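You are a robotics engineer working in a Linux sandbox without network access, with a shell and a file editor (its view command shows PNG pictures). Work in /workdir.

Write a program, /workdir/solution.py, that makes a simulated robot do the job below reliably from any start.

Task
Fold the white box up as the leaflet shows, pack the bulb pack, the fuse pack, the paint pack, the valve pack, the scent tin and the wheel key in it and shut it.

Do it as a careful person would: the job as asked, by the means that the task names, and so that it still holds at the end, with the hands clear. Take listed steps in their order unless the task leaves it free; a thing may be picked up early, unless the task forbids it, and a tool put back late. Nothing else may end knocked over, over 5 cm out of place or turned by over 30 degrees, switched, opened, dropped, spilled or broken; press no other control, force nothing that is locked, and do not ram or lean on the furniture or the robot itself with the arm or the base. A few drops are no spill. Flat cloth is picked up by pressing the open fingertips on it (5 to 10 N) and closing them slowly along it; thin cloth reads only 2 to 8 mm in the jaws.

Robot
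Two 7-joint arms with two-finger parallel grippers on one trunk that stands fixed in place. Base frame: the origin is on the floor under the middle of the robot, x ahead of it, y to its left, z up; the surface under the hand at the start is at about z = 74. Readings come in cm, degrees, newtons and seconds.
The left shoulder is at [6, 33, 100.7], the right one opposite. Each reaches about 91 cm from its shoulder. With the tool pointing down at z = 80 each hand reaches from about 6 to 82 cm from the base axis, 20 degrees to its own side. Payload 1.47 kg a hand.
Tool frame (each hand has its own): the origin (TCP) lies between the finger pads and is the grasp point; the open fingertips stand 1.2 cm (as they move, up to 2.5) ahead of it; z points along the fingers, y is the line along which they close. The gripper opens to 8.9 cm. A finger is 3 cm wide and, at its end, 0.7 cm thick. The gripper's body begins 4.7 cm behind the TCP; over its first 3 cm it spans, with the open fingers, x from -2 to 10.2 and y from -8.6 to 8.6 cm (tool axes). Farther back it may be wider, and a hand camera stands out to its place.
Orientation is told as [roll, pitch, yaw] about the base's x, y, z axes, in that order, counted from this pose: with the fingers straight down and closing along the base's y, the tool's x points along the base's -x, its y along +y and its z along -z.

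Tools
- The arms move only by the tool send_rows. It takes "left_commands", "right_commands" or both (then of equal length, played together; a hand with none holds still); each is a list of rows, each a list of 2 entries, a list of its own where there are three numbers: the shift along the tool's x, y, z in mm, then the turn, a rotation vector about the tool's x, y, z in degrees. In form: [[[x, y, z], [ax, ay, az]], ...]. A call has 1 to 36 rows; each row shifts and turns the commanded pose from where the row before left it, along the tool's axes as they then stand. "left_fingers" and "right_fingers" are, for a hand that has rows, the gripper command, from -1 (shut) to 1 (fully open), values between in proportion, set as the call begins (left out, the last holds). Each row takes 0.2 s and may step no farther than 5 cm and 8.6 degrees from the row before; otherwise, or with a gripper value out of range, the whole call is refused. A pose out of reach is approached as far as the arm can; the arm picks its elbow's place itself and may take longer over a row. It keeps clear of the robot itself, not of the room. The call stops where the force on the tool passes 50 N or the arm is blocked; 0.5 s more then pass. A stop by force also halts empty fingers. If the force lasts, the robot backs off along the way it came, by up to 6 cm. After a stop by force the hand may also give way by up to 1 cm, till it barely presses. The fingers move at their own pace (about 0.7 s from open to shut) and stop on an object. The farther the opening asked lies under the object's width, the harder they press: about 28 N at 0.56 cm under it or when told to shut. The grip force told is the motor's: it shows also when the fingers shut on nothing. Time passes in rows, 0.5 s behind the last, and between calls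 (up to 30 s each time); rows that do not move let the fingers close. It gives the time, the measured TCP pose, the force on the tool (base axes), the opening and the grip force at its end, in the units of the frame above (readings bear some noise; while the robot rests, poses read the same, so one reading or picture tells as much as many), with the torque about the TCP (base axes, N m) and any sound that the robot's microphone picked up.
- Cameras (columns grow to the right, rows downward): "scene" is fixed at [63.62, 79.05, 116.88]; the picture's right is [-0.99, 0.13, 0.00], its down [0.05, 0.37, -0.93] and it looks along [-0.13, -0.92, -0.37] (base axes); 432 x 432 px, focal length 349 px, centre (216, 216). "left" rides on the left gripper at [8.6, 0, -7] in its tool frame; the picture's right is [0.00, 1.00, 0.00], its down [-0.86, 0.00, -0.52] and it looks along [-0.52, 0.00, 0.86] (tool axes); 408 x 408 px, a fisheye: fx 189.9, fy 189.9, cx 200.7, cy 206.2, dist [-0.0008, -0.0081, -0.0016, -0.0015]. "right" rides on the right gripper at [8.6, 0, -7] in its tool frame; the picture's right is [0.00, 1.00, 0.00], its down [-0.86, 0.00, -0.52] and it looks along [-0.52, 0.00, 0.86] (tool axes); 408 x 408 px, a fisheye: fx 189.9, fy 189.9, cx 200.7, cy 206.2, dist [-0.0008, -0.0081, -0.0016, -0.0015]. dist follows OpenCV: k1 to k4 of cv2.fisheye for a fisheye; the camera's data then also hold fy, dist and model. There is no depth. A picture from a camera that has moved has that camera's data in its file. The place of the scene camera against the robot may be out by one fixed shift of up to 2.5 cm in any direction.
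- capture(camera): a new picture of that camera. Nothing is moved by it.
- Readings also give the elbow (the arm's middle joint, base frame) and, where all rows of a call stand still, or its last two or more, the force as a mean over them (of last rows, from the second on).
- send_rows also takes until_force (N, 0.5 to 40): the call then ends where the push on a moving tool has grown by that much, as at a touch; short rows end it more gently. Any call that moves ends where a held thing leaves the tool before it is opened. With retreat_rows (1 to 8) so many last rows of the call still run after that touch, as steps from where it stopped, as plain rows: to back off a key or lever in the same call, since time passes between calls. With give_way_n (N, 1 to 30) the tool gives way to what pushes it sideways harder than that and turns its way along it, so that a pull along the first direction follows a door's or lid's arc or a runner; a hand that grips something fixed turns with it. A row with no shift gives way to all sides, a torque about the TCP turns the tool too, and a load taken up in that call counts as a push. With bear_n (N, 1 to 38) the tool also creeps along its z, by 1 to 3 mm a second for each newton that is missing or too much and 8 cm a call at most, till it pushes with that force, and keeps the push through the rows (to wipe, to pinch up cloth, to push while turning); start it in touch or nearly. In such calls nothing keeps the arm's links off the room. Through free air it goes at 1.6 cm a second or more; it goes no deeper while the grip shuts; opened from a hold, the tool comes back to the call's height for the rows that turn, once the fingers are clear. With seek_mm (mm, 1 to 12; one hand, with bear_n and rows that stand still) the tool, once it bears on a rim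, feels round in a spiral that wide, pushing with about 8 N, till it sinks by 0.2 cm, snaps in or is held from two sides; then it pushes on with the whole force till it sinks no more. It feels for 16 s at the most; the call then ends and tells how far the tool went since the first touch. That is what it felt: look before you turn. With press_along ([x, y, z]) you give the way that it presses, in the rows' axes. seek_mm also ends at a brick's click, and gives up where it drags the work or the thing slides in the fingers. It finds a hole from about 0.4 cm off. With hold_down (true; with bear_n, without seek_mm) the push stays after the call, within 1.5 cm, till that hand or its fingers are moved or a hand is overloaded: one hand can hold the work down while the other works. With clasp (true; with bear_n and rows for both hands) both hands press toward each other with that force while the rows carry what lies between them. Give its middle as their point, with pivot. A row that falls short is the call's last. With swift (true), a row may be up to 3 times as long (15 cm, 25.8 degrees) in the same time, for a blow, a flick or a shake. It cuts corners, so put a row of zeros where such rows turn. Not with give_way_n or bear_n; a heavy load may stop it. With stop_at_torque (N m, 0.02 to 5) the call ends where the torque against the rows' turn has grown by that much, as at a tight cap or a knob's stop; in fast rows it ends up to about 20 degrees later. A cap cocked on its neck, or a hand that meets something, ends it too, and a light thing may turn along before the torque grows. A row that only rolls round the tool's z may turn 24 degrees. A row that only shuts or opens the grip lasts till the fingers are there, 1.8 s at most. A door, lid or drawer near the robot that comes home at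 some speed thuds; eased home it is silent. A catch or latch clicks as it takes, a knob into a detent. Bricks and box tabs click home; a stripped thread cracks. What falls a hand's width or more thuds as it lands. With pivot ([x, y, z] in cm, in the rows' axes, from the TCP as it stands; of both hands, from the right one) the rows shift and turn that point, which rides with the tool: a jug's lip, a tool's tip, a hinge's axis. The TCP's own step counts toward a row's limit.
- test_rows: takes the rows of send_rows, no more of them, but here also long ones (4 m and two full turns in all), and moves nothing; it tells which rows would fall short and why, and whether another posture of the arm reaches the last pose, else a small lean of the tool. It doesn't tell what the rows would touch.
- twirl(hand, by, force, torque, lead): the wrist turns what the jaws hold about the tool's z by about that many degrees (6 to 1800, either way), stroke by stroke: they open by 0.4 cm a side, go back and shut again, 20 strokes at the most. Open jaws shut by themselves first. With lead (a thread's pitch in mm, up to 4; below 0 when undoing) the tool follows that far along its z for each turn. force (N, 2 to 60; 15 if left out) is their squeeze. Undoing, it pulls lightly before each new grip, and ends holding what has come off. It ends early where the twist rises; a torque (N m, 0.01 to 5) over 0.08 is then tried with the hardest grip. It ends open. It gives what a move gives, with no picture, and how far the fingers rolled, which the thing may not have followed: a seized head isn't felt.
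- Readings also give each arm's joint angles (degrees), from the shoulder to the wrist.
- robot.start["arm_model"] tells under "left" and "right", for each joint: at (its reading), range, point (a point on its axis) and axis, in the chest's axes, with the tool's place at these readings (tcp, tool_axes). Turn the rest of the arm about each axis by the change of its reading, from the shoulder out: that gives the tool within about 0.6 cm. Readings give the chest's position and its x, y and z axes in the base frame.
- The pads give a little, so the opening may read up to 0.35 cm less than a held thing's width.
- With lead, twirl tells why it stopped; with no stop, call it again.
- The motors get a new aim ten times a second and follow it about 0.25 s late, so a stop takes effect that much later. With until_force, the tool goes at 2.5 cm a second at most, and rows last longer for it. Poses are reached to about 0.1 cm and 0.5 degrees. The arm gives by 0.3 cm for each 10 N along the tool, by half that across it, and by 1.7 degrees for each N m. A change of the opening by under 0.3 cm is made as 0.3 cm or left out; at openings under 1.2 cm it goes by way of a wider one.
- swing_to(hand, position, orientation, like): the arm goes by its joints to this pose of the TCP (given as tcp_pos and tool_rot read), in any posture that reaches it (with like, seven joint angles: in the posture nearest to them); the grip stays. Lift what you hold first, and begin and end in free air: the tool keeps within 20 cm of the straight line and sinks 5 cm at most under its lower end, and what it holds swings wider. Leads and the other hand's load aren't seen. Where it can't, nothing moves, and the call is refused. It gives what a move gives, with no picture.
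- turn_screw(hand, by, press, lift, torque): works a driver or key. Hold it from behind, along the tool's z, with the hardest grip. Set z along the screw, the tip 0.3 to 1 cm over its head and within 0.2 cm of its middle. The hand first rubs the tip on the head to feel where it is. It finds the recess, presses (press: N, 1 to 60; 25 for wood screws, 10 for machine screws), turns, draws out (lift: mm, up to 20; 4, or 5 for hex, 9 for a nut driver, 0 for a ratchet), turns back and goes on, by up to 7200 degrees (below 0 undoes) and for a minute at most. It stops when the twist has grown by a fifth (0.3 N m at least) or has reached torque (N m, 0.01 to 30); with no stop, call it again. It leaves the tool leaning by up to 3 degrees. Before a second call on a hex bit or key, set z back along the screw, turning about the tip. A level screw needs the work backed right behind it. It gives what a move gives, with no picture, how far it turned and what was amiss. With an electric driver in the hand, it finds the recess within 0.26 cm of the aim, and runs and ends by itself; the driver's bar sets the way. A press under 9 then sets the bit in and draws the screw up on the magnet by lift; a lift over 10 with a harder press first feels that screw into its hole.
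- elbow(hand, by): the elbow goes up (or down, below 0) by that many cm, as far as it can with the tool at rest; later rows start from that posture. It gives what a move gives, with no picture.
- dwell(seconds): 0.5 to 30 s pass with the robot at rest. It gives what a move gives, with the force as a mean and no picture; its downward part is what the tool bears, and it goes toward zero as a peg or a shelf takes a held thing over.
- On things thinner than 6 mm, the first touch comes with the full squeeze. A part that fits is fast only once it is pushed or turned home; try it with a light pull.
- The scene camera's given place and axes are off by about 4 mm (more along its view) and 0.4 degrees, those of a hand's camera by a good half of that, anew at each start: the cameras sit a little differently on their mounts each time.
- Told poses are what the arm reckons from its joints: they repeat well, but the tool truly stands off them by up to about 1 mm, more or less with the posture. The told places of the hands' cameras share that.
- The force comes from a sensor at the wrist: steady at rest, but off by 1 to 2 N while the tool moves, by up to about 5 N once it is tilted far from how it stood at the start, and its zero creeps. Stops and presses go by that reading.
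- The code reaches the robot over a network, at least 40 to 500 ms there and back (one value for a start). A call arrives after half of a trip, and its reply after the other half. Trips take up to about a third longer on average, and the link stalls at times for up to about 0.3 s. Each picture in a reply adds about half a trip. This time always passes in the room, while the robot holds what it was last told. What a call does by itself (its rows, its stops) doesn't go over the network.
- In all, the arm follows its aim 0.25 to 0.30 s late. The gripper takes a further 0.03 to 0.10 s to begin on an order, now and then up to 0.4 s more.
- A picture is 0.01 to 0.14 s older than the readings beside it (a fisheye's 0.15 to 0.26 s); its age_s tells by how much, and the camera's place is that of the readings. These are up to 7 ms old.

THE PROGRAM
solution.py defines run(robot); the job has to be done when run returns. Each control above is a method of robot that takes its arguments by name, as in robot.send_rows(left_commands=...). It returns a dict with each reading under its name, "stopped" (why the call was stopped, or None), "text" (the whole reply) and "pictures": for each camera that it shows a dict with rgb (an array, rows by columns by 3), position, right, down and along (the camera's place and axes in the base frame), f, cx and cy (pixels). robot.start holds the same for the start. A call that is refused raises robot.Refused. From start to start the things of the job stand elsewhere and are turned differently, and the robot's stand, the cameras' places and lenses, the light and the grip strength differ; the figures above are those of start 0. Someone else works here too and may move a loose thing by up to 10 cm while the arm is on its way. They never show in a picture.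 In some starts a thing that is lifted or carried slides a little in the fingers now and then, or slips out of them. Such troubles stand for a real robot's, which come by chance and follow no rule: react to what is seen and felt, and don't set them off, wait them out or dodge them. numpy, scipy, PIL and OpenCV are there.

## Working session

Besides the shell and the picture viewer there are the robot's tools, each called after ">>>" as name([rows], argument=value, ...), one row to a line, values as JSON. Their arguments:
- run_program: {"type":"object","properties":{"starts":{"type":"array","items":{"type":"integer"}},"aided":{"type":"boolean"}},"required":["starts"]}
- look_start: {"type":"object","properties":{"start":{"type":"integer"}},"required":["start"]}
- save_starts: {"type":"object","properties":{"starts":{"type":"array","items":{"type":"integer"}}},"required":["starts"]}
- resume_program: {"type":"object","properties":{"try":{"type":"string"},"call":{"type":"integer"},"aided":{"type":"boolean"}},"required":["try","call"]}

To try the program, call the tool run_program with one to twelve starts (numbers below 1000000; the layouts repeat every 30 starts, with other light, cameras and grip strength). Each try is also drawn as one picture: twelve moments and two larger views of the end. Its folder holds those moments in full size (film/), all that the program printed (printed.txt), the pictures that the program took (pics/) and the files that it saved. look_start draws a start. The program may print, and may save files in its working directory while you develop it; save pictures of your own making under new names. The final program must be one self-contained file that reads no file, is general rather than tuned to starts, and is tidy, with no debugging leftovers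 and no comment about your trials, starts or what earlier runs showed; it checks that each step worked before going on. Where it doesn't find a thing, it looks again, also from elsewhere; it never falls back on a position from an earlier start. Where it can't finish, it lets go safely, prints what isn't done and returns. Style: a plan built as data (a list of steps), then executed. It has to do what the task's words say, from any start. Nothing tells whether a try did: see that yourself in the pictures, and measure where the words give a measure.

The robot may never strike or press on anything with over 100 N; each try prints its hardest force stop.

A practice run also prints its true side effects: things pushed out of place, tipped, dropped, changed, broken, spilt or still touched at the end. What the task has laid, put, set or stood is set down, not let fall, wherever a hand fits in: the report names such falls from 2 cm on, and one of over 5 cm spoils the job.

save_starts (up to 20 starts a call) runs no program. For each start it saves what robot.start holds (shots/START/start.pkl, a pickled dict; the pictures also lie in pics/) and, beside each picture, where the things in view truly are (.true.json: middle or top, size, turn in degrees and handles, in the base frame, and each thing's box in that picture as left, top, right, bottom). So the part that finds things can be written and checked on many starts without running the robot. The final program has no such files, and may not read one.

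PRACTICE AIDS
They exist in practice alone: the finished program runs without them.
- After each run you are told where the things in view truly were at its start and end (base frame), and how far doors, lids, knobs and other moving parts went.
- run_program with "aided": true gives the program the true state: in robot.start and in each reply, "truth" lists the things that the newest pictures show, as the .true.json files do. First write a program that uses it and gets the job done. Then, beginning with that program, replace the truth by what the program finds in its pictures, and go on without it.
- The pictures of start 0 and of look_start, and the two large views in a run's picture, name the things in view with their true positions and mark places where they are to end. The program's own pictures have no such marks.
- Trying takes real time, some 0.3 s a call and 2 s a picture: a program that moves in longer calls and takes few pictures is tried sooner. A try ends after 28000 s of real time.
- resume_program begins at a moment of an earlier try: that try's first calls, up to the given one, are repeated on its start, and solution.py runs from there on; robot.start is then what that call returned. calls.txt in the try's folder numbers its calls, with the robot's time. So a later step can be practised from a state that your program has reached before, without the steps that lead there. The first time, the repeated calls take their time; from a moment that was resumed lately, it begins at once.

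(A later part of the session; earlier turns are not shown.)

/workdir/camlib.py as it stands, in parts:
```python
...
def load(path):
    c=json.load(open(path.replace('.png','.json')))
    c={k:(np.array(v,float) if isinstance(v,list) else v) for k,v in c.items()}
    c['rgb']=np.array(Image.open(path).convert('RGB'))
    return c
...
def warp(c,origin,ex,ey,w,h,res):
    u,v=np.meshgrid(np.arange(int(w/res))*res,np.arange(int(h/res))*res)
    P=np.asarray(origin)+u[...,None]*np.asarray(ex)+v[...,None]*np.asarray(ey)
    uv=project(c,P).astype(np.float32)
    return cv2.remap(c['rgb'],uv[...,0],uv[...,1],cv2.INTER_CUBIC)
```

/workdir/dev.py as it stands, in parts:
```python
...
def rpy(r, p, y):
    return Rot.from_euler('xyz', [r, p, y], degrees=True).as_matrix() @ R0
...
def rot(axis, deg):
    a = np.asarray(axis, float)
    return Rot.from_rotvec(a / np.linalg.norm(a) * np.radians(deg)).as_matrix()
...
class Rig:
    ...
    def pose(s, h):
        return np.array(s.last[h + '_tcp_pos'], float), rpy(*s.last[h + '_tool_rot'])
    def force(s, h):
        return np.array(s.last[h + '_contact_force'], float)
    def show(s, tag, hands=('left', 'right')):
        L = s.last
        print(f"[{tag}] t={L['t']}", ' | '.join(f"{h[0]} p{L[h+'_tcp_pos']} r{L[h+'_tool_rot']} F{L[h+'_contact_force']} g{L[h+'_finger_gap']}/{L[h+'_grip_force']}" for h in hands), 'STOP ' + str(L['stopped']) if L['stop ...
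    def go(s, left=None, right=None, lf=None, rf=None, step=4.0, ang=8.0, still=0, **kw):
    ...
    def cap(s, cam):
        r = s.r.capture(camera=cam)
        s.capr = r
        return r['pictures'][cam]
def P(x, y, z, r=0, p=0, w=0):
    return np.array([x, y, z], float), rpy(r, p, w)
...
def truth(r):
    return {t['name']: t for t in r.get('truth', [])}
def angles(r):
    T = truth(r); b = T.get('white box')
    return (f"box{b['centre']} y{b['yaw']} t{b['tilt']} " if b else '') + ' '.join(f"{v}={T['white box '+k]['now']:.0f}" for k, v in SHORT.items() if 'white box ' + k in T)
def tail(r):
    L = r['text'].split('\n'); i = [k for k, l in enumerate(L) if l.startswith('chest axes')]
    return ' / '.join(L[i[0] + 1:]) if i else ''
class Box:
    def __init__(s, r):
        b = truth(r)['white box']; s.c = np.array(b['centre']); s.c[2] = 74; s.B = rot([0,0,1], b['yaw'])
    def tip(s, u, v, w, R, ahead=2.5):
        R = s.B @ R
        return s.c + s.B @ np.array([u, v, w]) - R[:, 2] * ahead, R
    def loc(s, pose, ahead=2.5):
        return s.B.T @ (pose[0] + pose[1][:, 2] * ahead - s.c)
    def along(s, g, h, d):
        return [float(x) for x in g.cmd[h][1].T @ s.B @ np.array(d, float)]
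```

>>> run_program(starts=[0], aided=true)

```text
start 0: the program ran to its end; ended at 41 s after 30 calls; force stops 0; side effects: ws kit is still touched; picture: runs/005_start0/film.png
truly, at the start (base frame, cm): white box middle [56.6, -8.9, 74.1], turned -25.0 degrees; bulb pack middle [50.1, -35.8, 75.7], turned 9.0 degrees; white box inside top [56.7, -8.7, 74.3], turned -25.0 degrees; fuse pack middle [73.3, -42.0, 75.0], turned -138.0 degrees; paint pack middle [58.9, -40.0, 75.3], turned 77.0 degrees; valve pack middle [46.9, 16.1, 75.1], turned -67.0 degrees; scent tin middle [44.0, 29.5, 75.3], turned 1.0 degrees; wheel key middle [58.3, 26.6, 75.8], turned 89.0 degrees; white box inner wall middle [49.9, -23.4, 74.1], turned to 0.0 degrees (shut 90.0, open 0.0); white box wall top middle [51.0, -21.0, 74.1], turned to -0.0 degrees (shut 90.0, open 0.0); white box front wall middle [52.2, -18.5, 74.1], turned to -0.0 degrees (shut 90.0, open 0.0); white box left front ear middle [40.7, -13.4, 74.1], turned to -0.0 degrees (shut 90.0, open 0.0); white box left back ear middle [49.6, 5.9, 74.1], turned to 0.0 degrees (shut 90.0, open 0.0); white box left lid wing middle [54.8, 15.0, 74.1], turned to 0.0 degrees (shut 90.0, open 0.0); white box right front ear middle [63.5, -23.9, 74.1], turned to -0.0 degrees (shut 90.0, open 0.0); white box left side middle [45.2, -3.6, 74.1], turned to 0.0 degrees (shut 90.0, open 0.0)
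truly, at the end (base frame, cm): white box middle [57.1, -9.2, 74.1], turned -24.0 degrees; bulb pack middle [50.1, -35.8, 75.7], turned 9.0 degrees; white box inside top [57.1, -9.0, 74.3], turned -24.0 degrees; fuse pack middle [73.3, -42.0, 75.0], turned -138.0 degrees; paint pack middle [58.9, -40.0, 75.3], turned 77.0 degrees; valve pack middle [46.9, 16.1, 75.1], turned -67.0 degrees; scent tin middle [44.0, 29.5, 75.3], turned 1.0 degrees; wheel key middle [58.3, 26.6, 75.8], turned 89.0 degrees; white box left side middle [45.6, -4.0, 74.2], turned to 0.6 degrees (shut 90.0, open 0.0); white box back wall middle [61.4, 0.4, 74.2], turned to 0.0 degrees (shut 90.0, open 0.0); white box left front ear middle [41.2, -13.8, 74.2], turned to 0.0 degrees (shut 90.0, open 0.0); white box left back ear middle [49.9, 5.5, 74.2], turned to 0.0 degrees (shut 90.0, open 0.0); white box lid middle [65.5, 9.6, 74.2], turned to -0.0 degrees (shut 90.0, open 0.0); white box front wall middle [52.7, -18.8, 74.2], turned to 0.0 degrees (shut 90.0, open 0.0); white box right back ear middle [72.8, -4.8, 74.2], turned to 0.0 degrees (shut 90.0, open 0.0); white box left lid wing middle [55.1, 14.6, 74.2], turned to 0.0 degrees (shut 90.0, open 0.0)
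truly, parts that move: white box inner wall turns from 90 (shut) to 0 (open) degrees: 0 at the start, 0 to 0 on the way, 0 at the end; white box wall top turns from 90 (shut) to 0 (open) degrees: -0 at the start, -0 to -0 on the way, -0 at the end; white box front wall turns from 90 (shut) to 0 (open) degrees: -0 at the start, -0 to -0 on the way, 0 at the end; white box left front ear turns from 90 (shut) to 0 (open) degrees: -0 at the start, -0 to -0 on the way, 0 at the end; white box left back ear turns from 90 (shut) to 0 (open) degrees: 0 at the start, 0 to 0 on the way, 0 at the end; white box left lid wing turns from 90 (shut) to 0 (open) degrees: 0 at the start, 0 to 0 on the way, 0 at the end; white box right front ear turns from 90 (shut) to 0 (open) degrees: -0 at the start, -0 to -0 on the way, -0 at the end; white box left side turns from 90 (shut) to 0 (open) degrees: 0 at the start, 0 to 6.2 on the way, 0.6 at the end
[g] t=3.1 l p[61.04, 53.94, 105.08] r[0.3, -0.1, 89.9] F[0.1, 0.1, -0.1] g0.0/22.7  
[g] t=9.8 l p[61.09, 53.82, 105.02] r[0.1, 0.1, -0.1] F[-0.1, 0.1, -0.1] g0.0/22.9  
[hold] t=18.5 l p[57.05, -1.18, 76.53] r[-30.5, -0.4, -25.2] F[-4.9, 5.4, 19.9] g0.0/21.9  

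[-17.35  -2.01  -0.06]
[-16.84  -2.    -0.04]
[-16.02  -2.02  -0.05] [-5.08 -0.93  1.6 ] [-2.56  1.23 19.6 ] box[56.9, -9.1, 74.1] y-25.0 t0 LFE=0 LBE=0 LW=0 RBE=0 LS=-0 RS=0 LID=-0 BW=0
[-15.95  -2.08   0.08] [-5.11 -0.4  -0.5 ] [-1.37  0.8  19.3 ] box[57.0, -9.2, 74.1] y-24.0 t0 LFE=0 LBE=0 LW=0 RBE=0 LS=1 RS=0 LID=-0 BW=0
[-15.89  -2.09   0.2 ] [-6.1  -0.64 -1.1 ] [-0.25  0.54 18.9 ] box[57.0, -9.2, 74.1] y-24.0 t0 LFE=0 LBE=0 LW=0 RBE=0 LS=3 RS=0 LID=-0 BW=0
[-15.82  -2.09   0.48] [-5.88 -0.64 -1.4 ] [ 0.33  0.48 18.8 ] box[57.0, -9.2, 74.1] y-24.0 t0 LFE=0 LBE=0 LW=0 RBE=0 LS=6 RS=0 LID=-0 BW=0
[-15.28  -2.03   0.92] [0.27 0.13 0.1 ] [ 0.32  0.26 18.9 ] box[57.1, -9.2, 74.1] y-24.0 t0 LFE=0 LBE=0 LW=0 RBE=0 LS=1 RS=0 LID=-0 BW=0
[-13.98  -1.98   1.39] [0.14 0.18 0.1 ] [ 0.63  0.3  18.9 ] box[57.1, -9.2, 74.1] y-24.0 t0 LFE=0 LBE=0 LW=0 RBE=0 LS=1 RS=0 LID=-0 BW=0
[-12.7   -1.95   1.82] [0.14 0.18 0.2 ] [ 0.33  0.48 19.  ] box[57.1, -9.2, 74.1] y-24.0 t0 FW=0 LFE=0 LBE=0 LW=0 RBE=0 LS=1 LID=-0 BW=0
[-11.47  -2.05   2.19] [ 0.01  0.45 -0.1 ] [ 0.55  0.48 18.9 ] box[57.1, -9.2, 74.1] y-24.0 t0 FW=0 LFE=0 LBE=0 LW=0 RBE=0 LS=1 LID=-0 BW=0
```

```bash
cd /workdir; cat > t.py <<'EOF'
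from camlib import *
import glob
f=sorted(glob.glob('runs/005_start0/pics/*scene.png'))
ims=[]
for k,(n,y) in enumerate(zip(f[1:4],[53.94+1.5,53.94+1.5,53.82+0.7])):
    c=load(n)
    im=warp(c,[61.04+7,y,105.08+8],[-1,0,0],[0,0,-1],14,13,0.025)
    im=(255*(im/255.)**0.5).astype(np.uint8)
    for i in range(15):
        cv2.line(im,(i*40,0),(i*40,8),(255,0,0),1); cv2.line(im,(0,i*40),(8,i*40),(255,0,0),1)
    ims.append(im)
Image.fromarray(np.hstack(ims)).save('tmp/a.png')
EOF
python3 t.py
```

```text
(no output)
```

View /workdir/tmp/a.png

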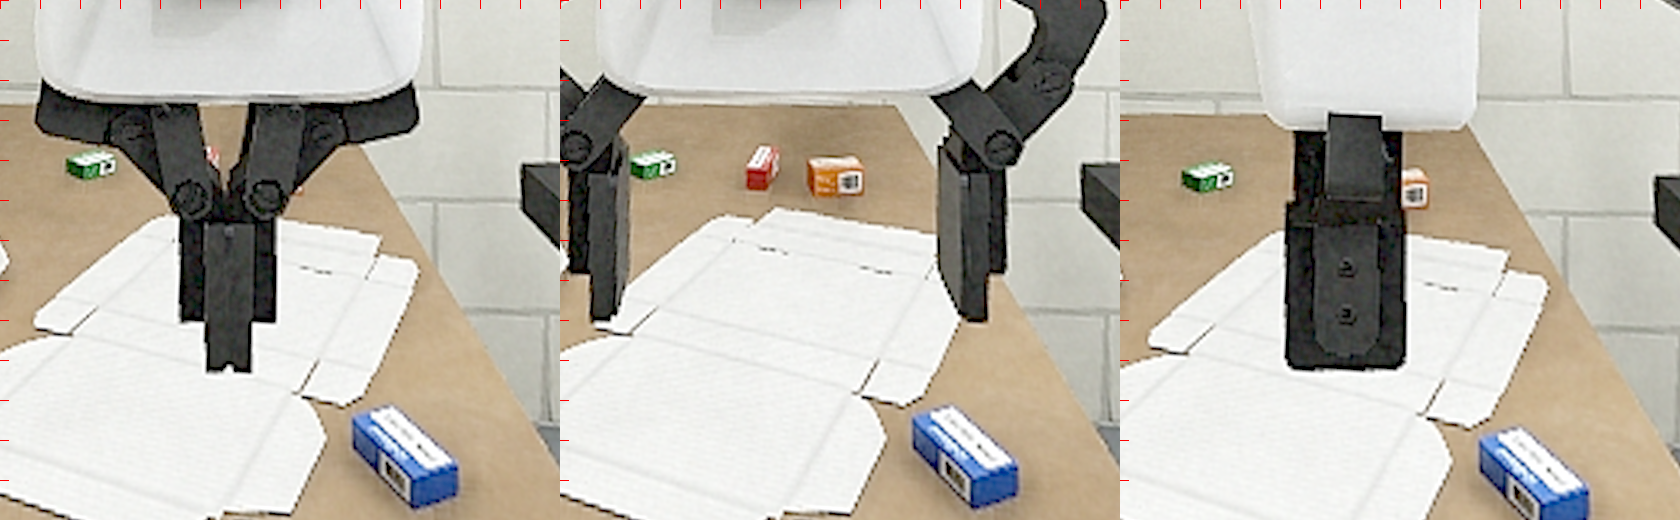

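```bash
cd /workdir; python3 - <<'EOF'
import re
s=open('dev.py').read()
s=s[:s.index('class Box:')]
s+='''class Box:
    def __init__(s, r):
        b = truth(r)['white box']; s.c = np.array(b['centre']); s.c[2] = 74; s.B = rot([0,0,1], b['yaw'])
    def at(s, p, R, off=(0,0,2.5)):
        R = s.B @ R
        return s.c + s.B @ np.array(p, float) - R @ np.array(off, float), R
    def loc(s, pose, off=(0,0,2.5)):
        return s.B.T @ (pose[0] + pose[1] @ np.array(off, float) - s.c)
    def along(s, g, h, d):
        return [float(x) for x in g.cmd[h][1].T @ s.B @ np.array(d, float)]
X,Y,Z=np.eye(3)
'''
open('dev.py','w').write(s)
EOF
cat > e3.py <<'EOF'
def run(robot):
    g = Rig(robot)
    b = Box(robot.start); at = b.at; B=b.B
    Rh = rot(X,-25) @ rpy(0,0,0)
    Rp = rot(Y,-3) @ rpy(0,0,-90)
    off = np.array([0,-4.43,1.25])
    print(Rp@off)
    g.go(left=[at([0,7,4],Rh)], right=[at([-17,-4,20],Rp,off)], lf=-1, rf=1); g.show('a'); print(tail(g.last))
    g.go(left=[at([0,7,1],Rh)])
    g.go(left=[], still=8, bear_n=30, hold_down=True, press_along=b.along(g,'left',[0,0,-1])); g.show('hold', ['left']); print(tail(g.last))
    g.go(right=[at([-16,-4,1],Rp,off)]); g.show('a'); print(tail(g.last))
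    g.go(right=[at([-16,-4,-1],Rp,off)], until_force=2, step=0.2); print(b.loc(g.pose('right'),off))
    z = b.loc(g.pose('right'),off)[2]
    g.go(right=[at([-14,-4,z],Rp,off)], until_force=3, step=0.1); print(b.loc(g.pose('right'),off))
    def rep():
        g.cap('right')
        print(b.loc(g.pose('right'),off), B.T@g.force('right'), b.loc(g.pose('left')), B.T@g.force('left'), angles(g.capr))
    g.go(right=[], still=6, bear_n=7, press_along=b.along(g,'right',[1,0,0])); rep()
    for a in [0.3,0.3,0.4,0.4,0.4,0.4,0.4,0.4,0.4]:
        p,R=g.cmd['right']
        g.go(right=[(p+[0,0,a],R)], step=0.1, bear_n=7, press_along=b.along(g,'right',[1,0,0])); rep()
    p,R=g.cmd['right']
    g.go(right=[(p+B@[-3,0,0],R)]); rep()
EOF
cat dev.py e3.py > solution.py
```

```text
(no output)
```

>>> run_program(starts=[7], aided=true)

```text
start 7: the program ran to its end; ended at 37 s after 28 calls; force stops 0; side effects: ws kit is still touched; picture: runs/006_start7/film.png
truly, at the start (base frame, cm): white box middle [57.3, -21.2, 74.1], turned 0.0 degrees; bulb pack middle [42.4, -41.3, 75.7], turned -30.0 degrees; white box inside top [57.3, -21.0, 74.3], turned 0.0 degrees; fuse pack middle [70.6, -40.9, 75.0], turned 107.0 degrees; paint pack middle [81.1, -46.0, 75.3], turned -165.0 degrees; valve pack middle [69.5, 29.3, 75.1], turned -23.0 degrees; scent tin middle [51.7, 23.0, 75.3], turned 63.0 degrees; wheel key middle [42.0, 18.7, 75.8], turned 20.0 degrees; white box lid flap middle [57.3, 9.0, 74.1], turned to 0.0 degrees (shut 90.0, open 0.0); white box left lid wing middle [45.7, -0.3, 74.1], turned to 0.0 degrees (shut 90.0, open 0.0); white box lid middle [57.3, -0.6, 74.1], turned to 0.0 degrees (shut 90.0, open 0.0); white box back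 wall middle [57.3, -10.6, 74.1], turned to -0.0 degrees (shut 90.0, open 0.0); white box right lid wing middle [68.8, -0.3, 74.1], turned to 0.0 degrees (shut 90.0, open 0.0); white box left back ear middle [44.7, -10.7, 74.1], turned to 0.0 degrees (shut 90.0, open 0.0); white box left side middle [44.7, -21.2, 74.1], turned to 0.0 degrees (shut 90.0, open 0.0); white box left front ear middle [44.7, -31.9, 74.1], turned to -0.0 degrees (shut 90.0, open 0.0)
truly, at the end (base frame, cm): white box middle [58.0, -21.8, 74.1], turned 0.0 degrees; bulb pack middle [42.4, -41.3, 75.7], turned -30.0 degrees; white box inside top [58.0, -21.6, 74.3], turned 0.0 degrees; fuse pack middle [70.6, -40.9, 75.0], turned 107.0 degrees; paint pack middle [81.1, -46.0, 75.3], turned -165.0 degrees; valve pack middle [69.5, 29.3, 75.1], turned -23.0 degrees; scent tin middle [51.7, 23.0, 75.3], turned 63.0 degrees; wheel key middle [42.0, 18.7, 75.8], turned 20.0 degrees; white box back wall middle [58.0, -11.2, 74.1], turned to 0.0 degrees (shut 90.0, open 0.0); white box front wall middle [58.1, -32.3, 74.2], turned to -0.0 degrees (shut 90.0, open 0.0); white box left side middle [45.5, -21.8, 74.1], turned to 0.0 degrees (shut 90.0, open 0.0); white box wall top middle [58.1, -35.1, 74.2], turned to -0.0 degrees (shut 90.0, open 0.0); white box left front ear middle [45.5, -32.6, 74.2], turned to -0.0 degrees (shut 90.0, open 0.0); white box lid middle [57.9, -1.1, 74.2], turned to -0.0 degrees (shut 90.0, open 0.0); white box left back ear middle [45.4, -11.3, 74.2], turned to 0.0 degrees (shut 90.0, open 0.0); white box right back ear middle [70.5, -11.2, 74.2], turned to 0.0 degrees (shut 90.0, open 0.0)
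truly, parts that move: white box lid flap turns from 90 (shut) to 0 (open) degrees: 0 at the start, 0 to 0 on the way, 0 at the end; white box left lid wing turns from 90 (shut) to 0 (open) degrees: 0 at the start, 0 to 0 on the way, 0 at the end; white box lid turns from 90 (shut) to 0 (open) degrees: 0 at the start, 0 to 0 on the way, -0 at the end; white box back wall turns from 90 (shut) to 0 (open) degrees: -0 at the start, -0 to -0 on the way, 0 at the end; white box right lid wing turns from 90 (shut) to 0 (open) degrees: 0 at the start, 0 to 0 on the way, 0 at the end; white box left back ear turns from 90 (shut) to 0 (open) degrees: 0 at the start, 0 to 0 on the way, 0 at the end; white box left side turns from 90 (shut) to 0 (open) degrees: 0 at the start, 0 to 8.6 on the way, 0 at the end; white box left front ear turns from 90 (shut) to 0 (open) degrees: -0 at the start, -0 to -0 on the way, -0 at the end
[-4.36 -0.   -1.48]
[a] t=3.1 l p[57.32, -13.25, 80.3] r[-24.8, 0.1, -0.2] F[-0.1, 0.1, -0.2] g0.0/21.9 | r p[44.67, -25.24, 95.51] r[3.1, 0.2, -90.1] F[0.0, 0.0, 0.2] g8.89/0.0  

[hold] t=6.8 l p[57.65, -13.47, 76.55] r[-25.8, -0.6, -0.2] F[-7.8, 8.5, 30.6] g0.0/22.4  

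[a] t=8.7 l p[57.68, -13.5, 76.55] r[-25.9, -0.7, -0.2] F[-6.9, 7.0, 29.8] g0.0/22.6 | r p[45.56, -25.24, 76.49] r[2.8, 0.2, -89.8] F[0.2, -0.4, 0.1] g8.89/0.0  

[-16.12  -3.99   0.05]
[-16.13  -3.99   0.07]
[-14.62  -3.99   0.02] [-0.2 -0.3  2.1] [0.47 6.52 0.31] [-5.1  5.7 28.7] box[57.7, -21.6, 74.1] y0.0 t0 WT=-0 FW=-0 LFE=-0 LBE=0 RBE=0 LS=0 LID=-0 BW=0
[-14.34  -4.14   0.14] [-4.9 -1.3 -0.5] [0.57 6.48 0.32] [-4.9  5.8 29.4] box[57.9, -21.7, 74.1] y0.0 t0 WT=-0 FW=0 LFE=-0 LBE=0 RBE=0 LS=1 LID=-0 BW=0
[-14.23  -4.18   0.45] [-5.1 -2.2 -1.2] [0.64 6.47 0.32] [-4.   5.  29.1] box[57.9, -21.7, 74.1] y0.0 t0 WT=-0 FW=0 LFE=-0 LBE=0 RBE=0 LS=4 LID=-0 BW=0
[-14.08  -4.22   0.81] [-5.7 -2.1 -1.5] [0.69 6.45 0.32] [-2.8  4.  28.5] box[58.0, -21.7, 74.1] y0.0 t0 WT=-0 FW=0 LFE=-0 LBE=0 RBE=0 LS=9 LID=-0 BW=0
[-12.27  -4.03   1.36] [ 0.  -0.2  0.1] [0.7  6.44 0.33] [-2.5  3.9 28.6] box[58.0, -21.7, 74.1] y0.0 t0 WT=-0 FW=-0 LFE=-0 LBE=0 RBE=0 LS=0 LID=-0 BW=0
[-10.82  -4.06   1.83] [ 0.2 -0.3 -0.3] [0.71 6.43 0.33] [-2.3  3.5 28.3] box[58.0, -21.7, 74.1] y0.0 t0 WT=-0 FW=-0 LFE=-0 LBE=0 RBE=0 LS=0 LID=-0 BW=0
[-9.34 -3.98  2.23] [ 0.1 -0.3 -0.1] [0.71 6.42 0.33] [-2.4  3.  29.1] box[58.0, -21.7, 74.1] y0.0 t0 WT=-0 FW=-0 LFE=-0 LBE=0 RBE=0 LS=0 LID=-0 BW=0
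[-7.93 -4.03  2.61] [-0.1 -0.3 -0.2] [0.72 6.41 0.33] [-1.9  2.8 29.1] box[58.0, -21.8, 74.1] y0.0 t0 WT=-0 FW=-0 LFE=-0 LBE=0 RBE=0 LS=0 LID=-0 BW=0
[-6.49 -4.03  3.  ] [ 0.  -0.4  0. ] [0.73 6.4  0.33] [-2.   2.7 28.9] box[58.0, -21.8, 74.1] y0.0 t0 WT=-0 FW=-0 LFE=-0 LBE=0 RBE=0 LS=0 LID=-0 BW=0
[-5.01 -4.05  3.37] [ 0.  -0.3  0.1] [0.73 6.4  0.33] [-1.7  2.5 29.1] box[58.0, -21.8, 74.1] y0.0 t0 IW=-0 WT=-0 FW=-0 LBE=0 RBE=0 LS=0 LID=-0 BW=0
[-8.05 -4.    3.4 ] [-0.1 -0.4 -0.1] [0.73 6.4  0.33] [-1.8  2.5 28.8] box[58.0, -21.8, 74.1] y0.0 t0 WT=-0 FW=-0 LFE=-0 LBE=0 RBE=0 LS=0 LID=-0 BW=0
```

```bash
cd /workdir; cat > e3.py <<'EOF'
def run(robot):
    g = Rig(robot)
    b = Box(robot.start); at = b.at; B=b.B
    Rh = rot(X,-25) @ rpy(0,0,0)
    Rp = rot(Y,1) @ rpy(0,0,-90)
    Rp = rot(Y,-2.5) @ rpy(0,0,-90)
    off = np.array([0,-4.43,1.25])
    g.go(left=[at([-5,7,4],Rh)], right=[at([-17,1,20],Rp,off)], lf=-1, rf=1)
    g.go(left=[at([-5,7,1],Rh)])
    g.go(left=[], still=8, bear_n=30, hold_down=True, press_along=b.along(g,'left',[0,0,-1]))
    g.go(right=[at([-16,-2,1],Rp,off)]); print(tail(g.last))
    g.go(right=[at([-16,-2,-1],Rp,off)], until_force=2, step=0.2); print(b.loc(g.pose('right'),off))
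    z = b.loc(g.pose('right'),off)[2]
    g.go(right=[at([-15,-2,z-0.02],Rp,off)], step=0.3)
    def rep():
        g.cap('right'); T=truth(g.capr); a=T['white box left side']['now']; F=-B.T@g.force('right'); A=np.radians(a); p=b.loc(g.pose('right'),off)
        print(p, F, 'a',a,'Ft %.1f Fr %.1f slip %.2f'%(F[2]*np.cos(A)+F[0]*np.sin(A),F[0]*np.cos(A)-F[2]*np.sin(A),p[2]-4.8*np.sin(A)), B.T@g.force('left'), T['white box']['centre'], T['white box']['yaw'])
        return p[2]-4.8*np.sin(A)
    g.go(right=[], still=8, bear_n=16, press_along=b.along(g,'right',[1,0,0])); rep()
    for a in [0.3]*12:
        p,R=g.cmd['right']
        g.go(right=[(p+[0,0,a],R)], step=0.1, still=2, bear_n=16, press_along=b.along(g,'right',[1,0,0]))
        if rep()>0.6: break
    p,R=g.cmd['right']
    g.go(right=[(p+B@[-3,0,0],R)]); rep()
    # friction on the card
    for R,o,f in ((rpy(0,0,0),[0,0,2.5],-1),):
        g.go(right=[at([0,-5,4],R,o)], rf=f); g.go(right=[at([0,-5,0.6],R,o)]); g.go(right=[], still=6, bear_n=8)
        for k in range(4):
            p,Q=g.cmd['right']; g.go(right=[(p+[-0.6,0,0],Q)], step=0.15, bear_n=8); print(b.loc(g.pose('right')), g.force('right'))
EOF
cat dev.py e3.py > solution.py
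```

```text
(no output)
```

>>> run_program(starts=[7], aided=true)

```text
start 7: the program ran to its end; ended at 52 s after 35 calls; force stops 0; side effects: ws kit is still touched; picture: runs/007_start7/film.png
truly, at the start (base frame, cm): white box middle [57.3, -21.2, 74.1], turned 0.0 degrees; bulb pack middle [42.4, -41.3, 75.7], turned -30.0 degrees; white box inside top [57.3, -21.0, 74.3], turned 0.0 degrees; fuse pack middle [70.6, -40.9, 75.0], turned 107.0 degrees; paint pack middle [81.1, -46.0, 75.3], turned -165.0 degrees; valve pack middle [69.5, 29.3, 75.1], turned -23.0 degrees; scent tin middle [51.7, 23.0, 75.3], turned 63.0 degrees; wheel key middle [42.0, 18.7, 75.8], turned 20.0 degrees; white box lid flap middle [57.3, 9.0, 74.1], turned to 0.0 degrees (shut 90.0, open 0.0); white box left lid wing middle [45.7, -0.3, 74.1], turned to 0.0 degrees (shut 90.0, open 0.0); white box lid middle [57.3, -0.6, 74.1], turned to 0.0 degrees (shut 90.0, open 0.0); white box back wall middle [57.3, -10.6, 74.1], turned to -0.0 degrees (shut 90.0, open 0.0); white box right lid wing middle [68.8, -0.3, 74.1], turned to 0.0 degrees (shut 90.0, open 0.0); white box left back ear middle [44.7, -10.7, 74.1], turned to 0.0 degrees (shut 90.0, open 0.0); white box left side middle [44.7, -21.2, 74.1], turned to 0.0 degrees (shut 90.0, open 0.0); white box left front ear middle [44.7, -31.9, 74.1], turned to -0.0 degrees (shut 90.0, open 0.0)
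truly, at the end (base frame, cm): white box middle [60.0, -20.2, 74.1], turned 9.0 degrees; bulb pack middle [42.4, -41.3, 75.7], turned -30.0 degrees; white box inside top [60.0, -20.1, 74.3], turned 9.0 degrees; fuse pack middle [72.1, -41.1, 75.0], turned 84.0 degrees; paint pack middle [81.1, -46.0, 75.3], turned -165.0 degrees; valve pack middle [69.5, 29.3, 75.1], turned -23.0 degrees; scent tin middle [51.7, 23.0, 75.3], turned 63.0 degrees; wheel key middle [42.0, 18.7, 75.8], turned 20.0 degrees; white box back wall middle [58.3, -9.8, 74.1], turned to 0.0 degrees (shut 90.0, open 0.0); white box front wall middle [61.7, -30.7, 74.2], turned to 0.0 degrees (shut 90.0, open 0.0); white box left back ear middle [45.9, -11.9, 74.4], turned to 0.2 degrees (shut 90.0, open 0.0); white box left side middle [47.6, -22.3, 74.4], turned to 6.4 degrees (shut 90.0, open 0.0); white box left front ear middle [49.3, -32.9, 74.4], turned to -0.0 degrees (shut 90.0, open 0.0); white box wall top middle [62.1, -33.4, 74.2], turned to 0.0 degrees (shut 90.0, open 0.0); white box inner wall middle [62.6, -36.0, 74.2], turned to 0.0 degrees (shut 90.0, open 0.0); white box lid middle [56.7, 0.1, 74.2], turned to -0.0 degrees (shut 90.0, open 0.0)
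truly, parts that move: white box lid flap turns from 90 (shut) to 0 (open) degrees: 0 at the start, 0 to 0 on the way, 0 at the end; white box left lid wing turns from 90 (shut) to 0 (open) degrees: 0 at the start, 0 to 0 on the way, 0 at the end; white box lid turns from 90 (shut) to 0 (open) degrees: 0 at the start, 0 to 0 on the way, -0 at the end; white box back wall turns from 90 (shut) to 0 (open) degrees: -0 at the start, -0 to -0 on the way, 0 at the end; white box right lid wing turns from 90 (shut) to 0 (open) degrees: 0 at the start, 0 to 0 on the way, 0 at the end; white box left back ear turns from 90 (shut) to 0 (open) degrees: 0 at the start, 0 to 0.2 on the way, 0.2 at the end; white box left side turns from 90 (shut) to 0 (open) degrees: 0 at the start, 0 to 22.5 on the way, 6.4 at the end; white box left front ear turns from 90 (shut) to 0 (open) degrees: -0 at the start, -0 to -0 on the way, -0 at the end

[-16.03  -1.93   0.04]
[-13.88  -2.11   0.01] [13.3  2.1 -7.3] a 0.0 Ft -7.3 Fr 13.3 slip 0.01 [-0.6  3.2 28.2] [58.3, -21.6, 74.1] 1.0
[-13.48  -2.25   0.04] [11.4  3.7 -0.6] a 0.4 Ft -0.5 Fr 11.4 slip 0.00 [ 1.6  2.6 28.6] [58.7, -21.4, 74.1] 2.0
[-12.95  -2.41   0.31] [12.8  5.9 -0.5] a 3.3 Ft 0.2 Fr 12.8 slip 0.03 [ 4.   3.2 28.6] [59.2, -21.0, 74.1] 4.0
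[-12.67  -2.45   0.58] [13.4  6.6  0. ] a 6.7 Ft 1.6 Fr 13.3 slip 0.02 [ 5.   3.7 28.4] [59.4, -20.9, 74.1] 5.0
[-12.26  -2.51   0.81] [13.8  8.   0.2] a 9.7 Ft 2.5 Fr 13.6 slip 0.00 [ 6.3  4.5 28.4] [59.7, -20.5, 74.1] 7.0
[-11.92  -2.54   1.13] [13.6  8.   0.7] a 13.1 Ft 3.8 Fr 13.1 slip 0.04 [ 6.5  5.5 28.6] [59.9, -20.3, 74.1] 8.0
[-11.68  -2.55   1.33] [15.2  7.8  1.1] a 15.3 Ft 5.1 Fr 14.4 slip 0.07 [ 7.6  5.2 28.2] [60.1, -20.2, 74.1] 9.0
[-11.48  -2.52   1.68] [14.6  6.5  1.5] a 19.5 Ft 6.3 Fr 13.3 slip 0.08 [ 8.1  5.8 29.4] [60.2, -20.1, 74.1] 9.0
[-11.31  -2.54   1.91] [14.8  6.7  1.4] a 22.5 Ft 7.0 Fr 13.1 slip 0.07 [ 9.1  5.5 29.5] [60.2, -20.1, 74.1] 9.0
[-10.76  -2.42   2.12] [10.8  4.5  4.6] a 6.4 Ft 5.8 Fr 10.2 slip 1.59 [10.7  4.9 28.8] [60.2, -20.1, 74.1] 9.0
[-13.04  -1.89   2.71] [0.  0.7 0.2] a 6.4 Ft 0.2 Fr -0.0 slip 2.17 [ 7.7  5.4 29. ] [60.2, -20.1, 74.1] 9.0
[ 0.41 -4.92  0.31] [ 3.7 -0.3  6.7]
[-0.11 -4.92  0.3 ] [ 4.4 -1.   7.9]
[-0.7  -4.91  0.3 ] [ 4.4 -1.   7.9]
[-1.35 -4.89  0.3 ] [ 3.7 -0.7  7. ]
```

```bash
cd /workdir; cat >> dev.py <<'EOF'
def ahead(g): return np.sqrt(30.25-(g/2-0.895)**2)-2.95
def fcmd(g): return float(np.clip(g/4.44-1,-1,1))
def jaw(o, lean, s):
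    """tool axes: closing along o, leaning outward by lean; s = +1: tool y points outward"""
    b=np.radians(lean); z=-(Z*np.cos(b)+o*np.sin(b)); n=o*np.cos(b)-Z*np.sin(b); y=s*n
    return np.c_[np.cross(y,z),y,z]
def mv(g,h,way,f=None,**kw):
    return g.go(**{h:way, h[0]+'f':f}, **kw)
EOF
cat > e4.py <<'EOF'
def run(robot):
    g = Rig(robot)
    b = Box(robot.start); at = b.at; B=b.B
    h='right'
    g.go(left=[P(45,25,100)])
    def rep(tag):
        g.cap(h); print(tag, B.T@g.force(h), g.last[h+'_torque'], g.last[h+'_finger_gap'], g.last[h+'_grip_force'], angles(g.capr), tail(g.last))
    for o,s in ((-X,-1),):
        H=o*10.16; L=4.8
        def pose(gap, lean, d, w):
            return at(H-o*d+Z*w, jaw(o,lean,s), (0,-s*(gap/2+0.5),ahead(gap)))
        gap=L+1.6
        mv(g,h,[pose(gap,2.5,1.6,10),pose(gap,2.5,1.6,0.8)],fcmd(gap))
        mv(g,h,[pose(gap,2.5,1.6,-0.4)],step=0.3); rep('press')
        for gap,lean in ((L+0.7,1),(L+0.7,-5),(L+0.4,-15),(L+0.1,-25),(L+0.1,-32),(L-0.2,-40)):
            mv(g,h,[pose(gap,lean,gap-L+0.5,-0.45)],fcmd(gap),ang=3); rep(f'{gap:.1f} {lean}')
        mv(g,h,[pose(8,-40,1,2)],fcmd(8)); rep('free')
        mv(g,h,[pose(8,0,1,6)],fcmd(8)); rep('free')
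        g.last=robot.dwell(seconds=20); rep('later')
EOF
cat dev.py e4.py > solution.py
```

```text
(no output)
```

>>> run_program(starts=[7], aided=true)

```text
start 7: the program ran to its end; ended at 46 s after 22 calls; force stops 0; side effects: none; picture: runs/008_start7/film.png
truly, at the start (base frame, cm): white box middle [57.3, -21.2, 74.1], turned 0.0 degrees; bulb pack middle [42.4, -41.3, 75.7], turned -30.0 degrees; white box inside top [57.3, -21.0, 74.3], turned 0.0 degrees; fuse pack middle [70.6, -40.9, 75.0], turned 107.0 degrees; paint pack middle [81.1, -46.0, 75.3], turned -165.0 degrees; valve pack middle [69.5, 29.3, 75.1], turned -23.0 degrees; scent tin middle [51.7, 23.0, 75.3], turned 63.0 degrees; wheel key middle [42.0, 18.7, 75.8], turned 20.0 degrees; white box lid flap middle [57.3, 9.0, 74.1], turned to 0.0 degrees (shut 90.0, open 0.0); white box left lid wing middle [45.7, -0.3, 74.1], turned to 0.0 degrees (shut 90.0, open 0.0); white box lid middle [57.3, -0.6, 74.1], turned to 0.0 degrees (shut 90.0, open 0.0); white box back wall middle [57.3, -10.6, 74.1], turned to -0.0 degrees (shut 90.0, open 0.0); white box right lid wing middle [68.8, -0.3, 74.1], turned to 0.0 degrees (shut 90.0, open 0.0); white box left back ear middle [44.7, -10.7, 74.1], turned to 0.0 degrees (shut 90.0, open 0.0); white box left side middle [44.7, -21.2, 74.1], turned to 0.0 degrees (shut 90.0, open 0.0); white box left front ear middle [44.7, -31.9, 74.1], turned to -0.0 degrees (shut 90.0, open 0.0)
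truly, at the end (base frame, cm): white box middle [56.8, -21.2, 74.2], turned 0.0 degrees; bulb pack middle [42.4, -41.3, 75.7], turned -30.0 degrees; white box inside top [56.8, -21.1, 74.3], turned 0.0 degrees; fuse pack middle [70.6, -40.9, 75.0], turned 107.0 degrees; paint pack middle [81.1, -46.0, 75.3], turned -165.0 degrees; valve pack middle [69.5, 29.3, 75.1], turned -23.0 degrees; scent tin middle [51.7, 23.0, 75.3], turned 63.0 degrees; wheel key middle [42.0, 18.7, 75.8], turned 20.0 degrees; white box left side middle [44.3, -21.2, 74.2], turned to 0.3 degrees (shut 90.0, open 0.0); white box left back ear middle [44.3, -10.7, 74.2], turned to 0.0 degrees (shut 90.0, open 0.0); white box left front ear middle [44.2, -31.9, 74.2], turned to 0.2 degrees (shut 90.0, open 0.0); white box front wall middle [56.8, -31.8, 74.2], turned to 0.0 degrees (shut 90.0, open 0.0); white box back wall middle [56.9, -10.7, 74.2], turned to -0.0 degrees (shut 90.0, open 0.0); white box wall top middle [56.8, -34.5, 74.2], turned to -0.0 degrees (shut 90.0, open 0.0); white box inner wall middle [56.8, -37.2, 74.2], turned to -0.0 degrees (shut 90.0, open 0.0); white box left lid wing middle [45.4, -0.3, 74.2], turned to 0.0 degrees (shut 90.0, open 0.0)
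truly, parts that move: white box lid flap turns from 90 (shut) to 0 (open) degrees: 0 at the start, 0 to 0 on the way, 0 at the end; white box left lid wing turns from 90 (shut) to 0 (open) degrees: 0 at the start, 0 to 0 on the way, 0 at the end; white box lid turns from 90 (shut) to 0 (open) degrees: 0 at the start, 0 to 0 on the way, 0 at the end; white box back wall turns from 90 (shut) to 0 (open) degrees: -0 at the start, -0 to -0 on the way, -0 at the end; white box right lid wing turns from 90 (shut) to 0 (open) degrees: 0 at the start, 0 to 0 on the way, 0 at the end; white box left back ear turns from 90 (shut) to 0 (open) degrees: 0 at the start, 0 to 0 on the way, 0 at the end; white box left side turns from 90 (shut) to 0 (open) degrees: 0 at the start, 0 to 0.3 on the way, 0.3 at the end; white box left front ear turns from 90 (shut) to 0 (open) degrees: -0 at the start, -0 to 0.2 on the way, 0.2 at the end
press [-3.9 -0.4 17. ] [-0.01, 0.48, 0.02] 6.6 5.2 box[57.3, -21.2, 74.1] y0.0 t0 IW=-0 WT=-0 FW=-0 LFE=0 LBE=0 LW=0 LS=0 BW=-0 
5.5 1 [-1.5 -0.5 13.1] [-0.08, 0.09, 0.01] 5.63 3.9 box[58.0, -21.2, 74.1] y0.0 t0 IW=-0 WT=-0 FW=0 LFE=0 LBE=0 LW=0 LS=0 BW=-0 
5.5 -5 [-0.9 -0.8  2.3] [0.05, -0.08, 0.0] 5.48 0.3 box[58.0, -21.2, 74.1] y0.0 t0 IW=-0 WT=-0 FW=0 LFE=0 LBE=0 LW=0 LS=0 BW=-0 stopped in row 1 (right hand): the held thing left the tool; the commanded pose is now the measured one
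5.2 -15 [2.3 0.1 4.8] [0.02, -0.11, -0.01] 5.32 1.7 box[57.3, -21.2, 74.2] y0.0 t0 IW=-0 WT=-0 FW=0 LFE=0 LBE=0 LW=0 LS=0 BW=-0 
4.9 -25 [0.2 0.4 2.8] [0.04, -0.04, 0.0] 4.99 0.2 box[57.0, -21.3, 74.1] y0.0 t0 IW=-0 WT=-0 FW=0 LFE=0 LBE=0 LW=0 LS=0 BW=0 
4.9 -32 [-0.1 -0.2  3.5] [0.04, -0.06, -0.01] 4.95 0.0 box[57.0, -21.2, 74.1] y0.0 t0 IW=-0 WT=-0 FW=0 LFE=0 LBE=0 LW=0 LS=0 BW=0 
4.6 -40 [1.9 0.5 4.5] [-0.02, -0.03, 0.03] 4.64 0.2 box[56.8, -21.2, 74.1] y0.0 t0 IW=-0 WT=-0 FW=0 LFE=0 LBE=0 LW=0 LS=0 BW=0 
free [ 0.2 -0.3  0.1] [0.04, 0.01, -0.03] 7.96 0.0 box[56.8, -21.2, 74.2] y0.0 t0 IW=-0 WT=-0 FW=0 LFE=0 LBE=0 LW=0 LS=0 BW=-0 
free [-1.  -0.1  0. ] [0.01, -0.12, -0.01] 7.96 0.1 box[56.8, -21.2, 74.2] y0.0 t0 IW=-0 WT=-0 FW=0 LFE=0 LBE=0 LW=0 LS=0 BW=-0 
later [ 0.2 -0.3  0. ] [0.06, 0.02, 0.0] 7.96 0.1 box[56.8, -21.2, 74.2] y0.0 t0 IW=-0 WT=-0 FW=0 LFE=0 LBE=0 LW=0 LS=0 BW=-0
```

```bash
cd /workdir; cat > e4.py <<'EOF'
def run(robot):
    g = Rig(robot)
    b = Box(robot.start); at = b.at; B=b.B
    h='right'
    g.go(left=[P(45,25,100)])
    def rep(tag):
        g.cap(h); gp=g.last[h+'_finger_gap']
        print(tag, b.loc(g.pose(h),(0,gp/2+0.5,ahead(gp))), b.loc(g.pose(h),(0,-gp/2,ahead(gp))), g.last[h+'_tool_rot'][0], B.T@g.force(h), g.last[h+'_torque'][1], gp, g.last[h+'_grip_force'], truth(g.capr)['white box']['centre'], truth(g.capr)['white box left side']['now'], tail(g.last)[:60])
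    for o,s in ((-X,-1),):
        H=o*10.16; L=4.8
        def pose(gap, lean, d, w):
            return at(H-o*d+Z*w, jaw(o,lean,s), (0,-s*(gap/2+0.5),ahead(gap)))
        gap=L+1.4
        mv(g,h,[pose(gap,0.3,1.5,10),pose(gap,0.3,1.5,0.6)],fcmd(gap)); rep('over')
        mv(g,h,[pose(gap,0.3,1.5,-0.6)],step=0.3); rep('press')
        lean=0.3
        for gap,l2 in ((L+0.8,0.3),(L+0.5,0.3),(L+0.5,-3),(L+0.2,-8),(L+0.2,-15),(L-0.1,-23),(L-0.1,-32),(L-0.4,-40)):
            way=[pose(gap,a,gap-L+0.5,-0.6) for a in np.linspace(lean,l2,4)]; lean=l2
            mv(g,h,way,fcmd(gap)); rep(f'{gap:.1f} {lean}')
        mv(g,h,[pose(8,-40,1,2)],fcmd(8)); rep('free')
EOF
cat dev.py e4.py > solution.py
```

```text
(no output)
```

>>> run_program(starts=[7], aided=true)

```text
start 7: the program ran to its end; ended at 29 s after 23 calls; force stops 0; side effects: none; picture: runs/009_start7/film.png
truly, at the start (base frame, cm): white box middle [57.3, -21.2, 74.1], turned 0.0 degrees; bulb pack middle [42.4, -41.3, 75.7], turned -30.0 degrees; white box inside top [57.3, -21.0, 74.3], turned 0.0 degrees; fuse pack middle [70.6, -40.9, 75.0], turned 107.0 degrees; paint pack middle [81.1, -46.0, 75.3], turned -165.0 degrees; valve pack middle [69.5, 29.3, 75.1], turned -23.0 degrees; scent tin middle [51.7, 23.0, 75.3], turned 63.0 degrees; wheel key middle [42.0, 18.7, 75.8], turned 20.0 degrees; white box lid flap middle [57.3, 9.0, 74.1], turned to 0.0 degrees (shut 90.0, open 0.0); white box left lid wing middle [45.7, -0.3, 74.1], turned to 0.0 degrees (shut 90.0, open 0.0); white box lid middle [57.3, -0.6, 74.1], turned to 0.0 degrees (shut 90.0, open 0.0); white box back wall middle [57.3, -10.6, 74.1], turned to -0.0 degrees (shut 90.0, open 0.0);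 white box right lid wing middle [68.8, -0.3, 74.1], turned to 0.0 degrees (shut 90.0, open 0.0); white box left back ear middle [44.7, -10.7, 74.1], turned to 0.0 degrees (shut 90.0, open 0.0); white box left side middle [44.7, -21.2, 74.1], turned to 0.0 degrees (shut 90.0, open 0.0); white box left front ear middle [44.7, -31.9, 74.1], turned to -0.0 degrees (shut 90.0, open 0.0)
truly, at the end (base frame, cm): white box middle [56.3, -21.3, 74.2], turned -1.0 degrees; bulb pack middle [42.4, -41.3, 75.7], turned -30.0 degrees; white box inside top [56.3, -21.1, 74.3], turned -1.0 degrees; fuse pack middle [70.6, -40.9, 75.0], turned 107.0 degrees; paint pack middle [81.1, -46.0, 75.3], turned -165.0 degrees; valve pack middle [69.5, 29.3, 75.1], turned -23.0 degrees; scent tin middle [51.7, 23.0, 75.3], turned 63.0 degrees; wheel key middle [42.0, 18.7, 75.8], turned 20.0 degrees; white box left side middle [43.7, -21.2, 74.2], turned to 0.1 degrees (shut 90.0, open 0.0); white box left back ear middle [43.9, -10.6, 74.2], turned to 0.0 degrees (shut 90.0, open 0.0); white box left front ear middle [43.6, -31.9, 74.2], turned to -0.0 degrees (shut 90.0, open 0.0); white box front wall middle [56.2, -31.9, 74.2], turned to 0.0 degrees (shut 90.0, open 0.0); white box back wall middle [56.4, -10.7, 74.1], turned to -0.0 degrees (shut 90.0, open 0.0); white box wall top middle [56.2, -34.6, 74.2], turned to -0.0 degrees (shut 90.0, open 0.0); white box inner wall middle [56.1, -37.3, 74.2], turned to -0.0 degrees (shut 90.0, open 0.0); white box left lid wing middle [45.0, -0.2, 74.2], turned to 0.0 degrees (shut 90.0, open 0.0)
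truly, parts that move: white box lid flap turns from 90 (shut) to 0 (open) degrees: 0 at the start, 0 to 0 on the way, 0 at the end; white box left lid wing turns from 90 (shut) to 0 (open) degrees: 0 at the start, 0 to 0 on the way, 0 at the end; white box lid turns from 90 (shut) to 0 (open) degrees: 0 at the start, 0 to 0 on the way, 0 at the end; white box back wall turns from 90 (shut) to 0 (open) degrees: -0 at the start, -0 to -0 on the way, -0 at the end; white box right lid wing turns from 90 (shut) to 0 (open) degrees: 0 at the start, 0 to 0 on the way, 0 at the end; white box left back ear turns from 90 (shut) to 0 (open) degrees: 0 at the start, 0 to 0 on the way, 0 at the end; white box left side turns from 90 (shut) to 0 (open) degrees: 0 at the start, 0 to 9.7 on the way, 0.1 at the end; white box left front ear turns from 90 (shut) to 0 (open) degrees: -0 at the start, -0 to -0 on the way, -0 at the end
over [-8.65 -0.05  0.57] [-15.35  -0.02   0.54] 0.3 [-0.1  0.  -0.1] 0.0 6.2 0.1 [57.3, -21.2, 74.1] 0.0 
press [-8.19  0.01  0.11] [-15.08   0.02   0.03] 0.7 [ 0.7 -1.5 14.3] 0.0 6.4 4.5 [57.3, -21.2, 74.1] 0.0 
5.6 0.3 [-8.49  0.07  0.19] [-14.86   0.09   0.03] 1.4 [-6.1 -2.2 19.3] -0.46 5.87 13.8 [57.4, -21.2, 74.1] 0.4 
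5.3 0.3 [-8.7   0.06  0.22] [-14.72   0.09   0.05] 1.6 [-2.9 -1.5 17.6] -0.45 5.52 9.3 [57.5, -21.2, 74.1] 0.4 
5.3 -3 [-8.7   0.07  0.23] [-14.72   0.09   0.39] -1.6 [-2.2 -1.3 16.9] -0.46 5.52 9.4 [57.5, -21.2, 74.1] 4.1 
5.0 -8 [-8.98  0.07  0.18] [-14.63   0.09   0.83] -6.6 [-1.6 -1.5 15.2] -0.47 5.19 8.8 [57.6, -21.2, 74.1] 9.7 
5.0 -15 [-9.15  0.03 -0.15] [-14.43   0.04   1.19] -14.3 [-0.7 -0.6  1.7] 0.01 4.95 0.0 [56.8, -21.2, 74.1] 0.1 stopped in row 4 (right hand): the held thing left the tool;
4.7 -23 [-9.59  0.01 -0.43] [-14.52   0.01   1.64] -22.8 [1.2 0.1 3.4] -0.07 4.84 0.4 [56.3, -21.3, 74.1] 0.1 
4.7 -32 [-9.68 -0.01 -0.48] [-14.18  -0.02   2.32] -31.8 [-0.4 -1.3  3. ] -0.02 4.8 0.1 [56.3, -21.3, 74.1] 0.1 
4.4 -40 [-9.84  0.01 -0.46] [-13.7    0.     2.73] -39.6 [ 1.9 -0.2  4.3] -0.04 4.51 0.0 [56.2, -21.3, 74.1] 0.1 
free [-9.1   0.07  2.04] [-15.64   0.07   7.48] -39.8 [ 0.  -0.1  0.1] -0.02 8.01 0.1 [56.3, -21.3, 74.2] 0.1
```

```bash
cd /workdir; cat > e5.py <<'EOF'
def run(robot):
    g = Rig(robot)
    h='left'; c=np.array([52,45,74.])
    def probe(R,gap,off):
        off=np.array(off,float)
        mv(g,h,[(c+Z*2-R@off,R)],fcmd(gap) if gap else -1)
        mv(g,h,[(c+Z*0.5-R@off,R)])
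        mv(g,h,[(c-Z*1.5-R@off,R)],until_force=2,step=0.15)
        p,Q=g.pose(h); z0=(p+Q@off-c)[2]; f0=g.force(h)[2]; g0=g.last[h+'_finger_gap']
        p,Q=g.cmd[h]; mv(g,h,[(p-Z*0.6,Q)],step=0.3,still=2)
        p,Q=g.pose(h); print('  z %.2f F %.1f gap %.2f| pressed z %.2f'%(z0,f0,g0,(p+Q@off-c)[2]), g.force(h), g.last[h+'_finger_gap'], g.last[h+'_grip_force'])
        mv(g,h,[(c+Z*2-R@off,R)])
    mv(g,h,[P(52,45,95)])
    for gap in (0,5):
        for a in (0,10,25,40,55):
            if gap and a>45: continue
            print('gap',gap,'roll',a,end=''); probe(rpy(-a,0,0),gap,(0,gap/2,ahead(gap)))
    for a in (10,25,45):
        print('pitch',a,end=''); probe(rpy(0,a,0),0,(-1.5,0,ahead(0)))
EOF
cat dev.py e5.py > solution.py
```

```text
(no output)
```

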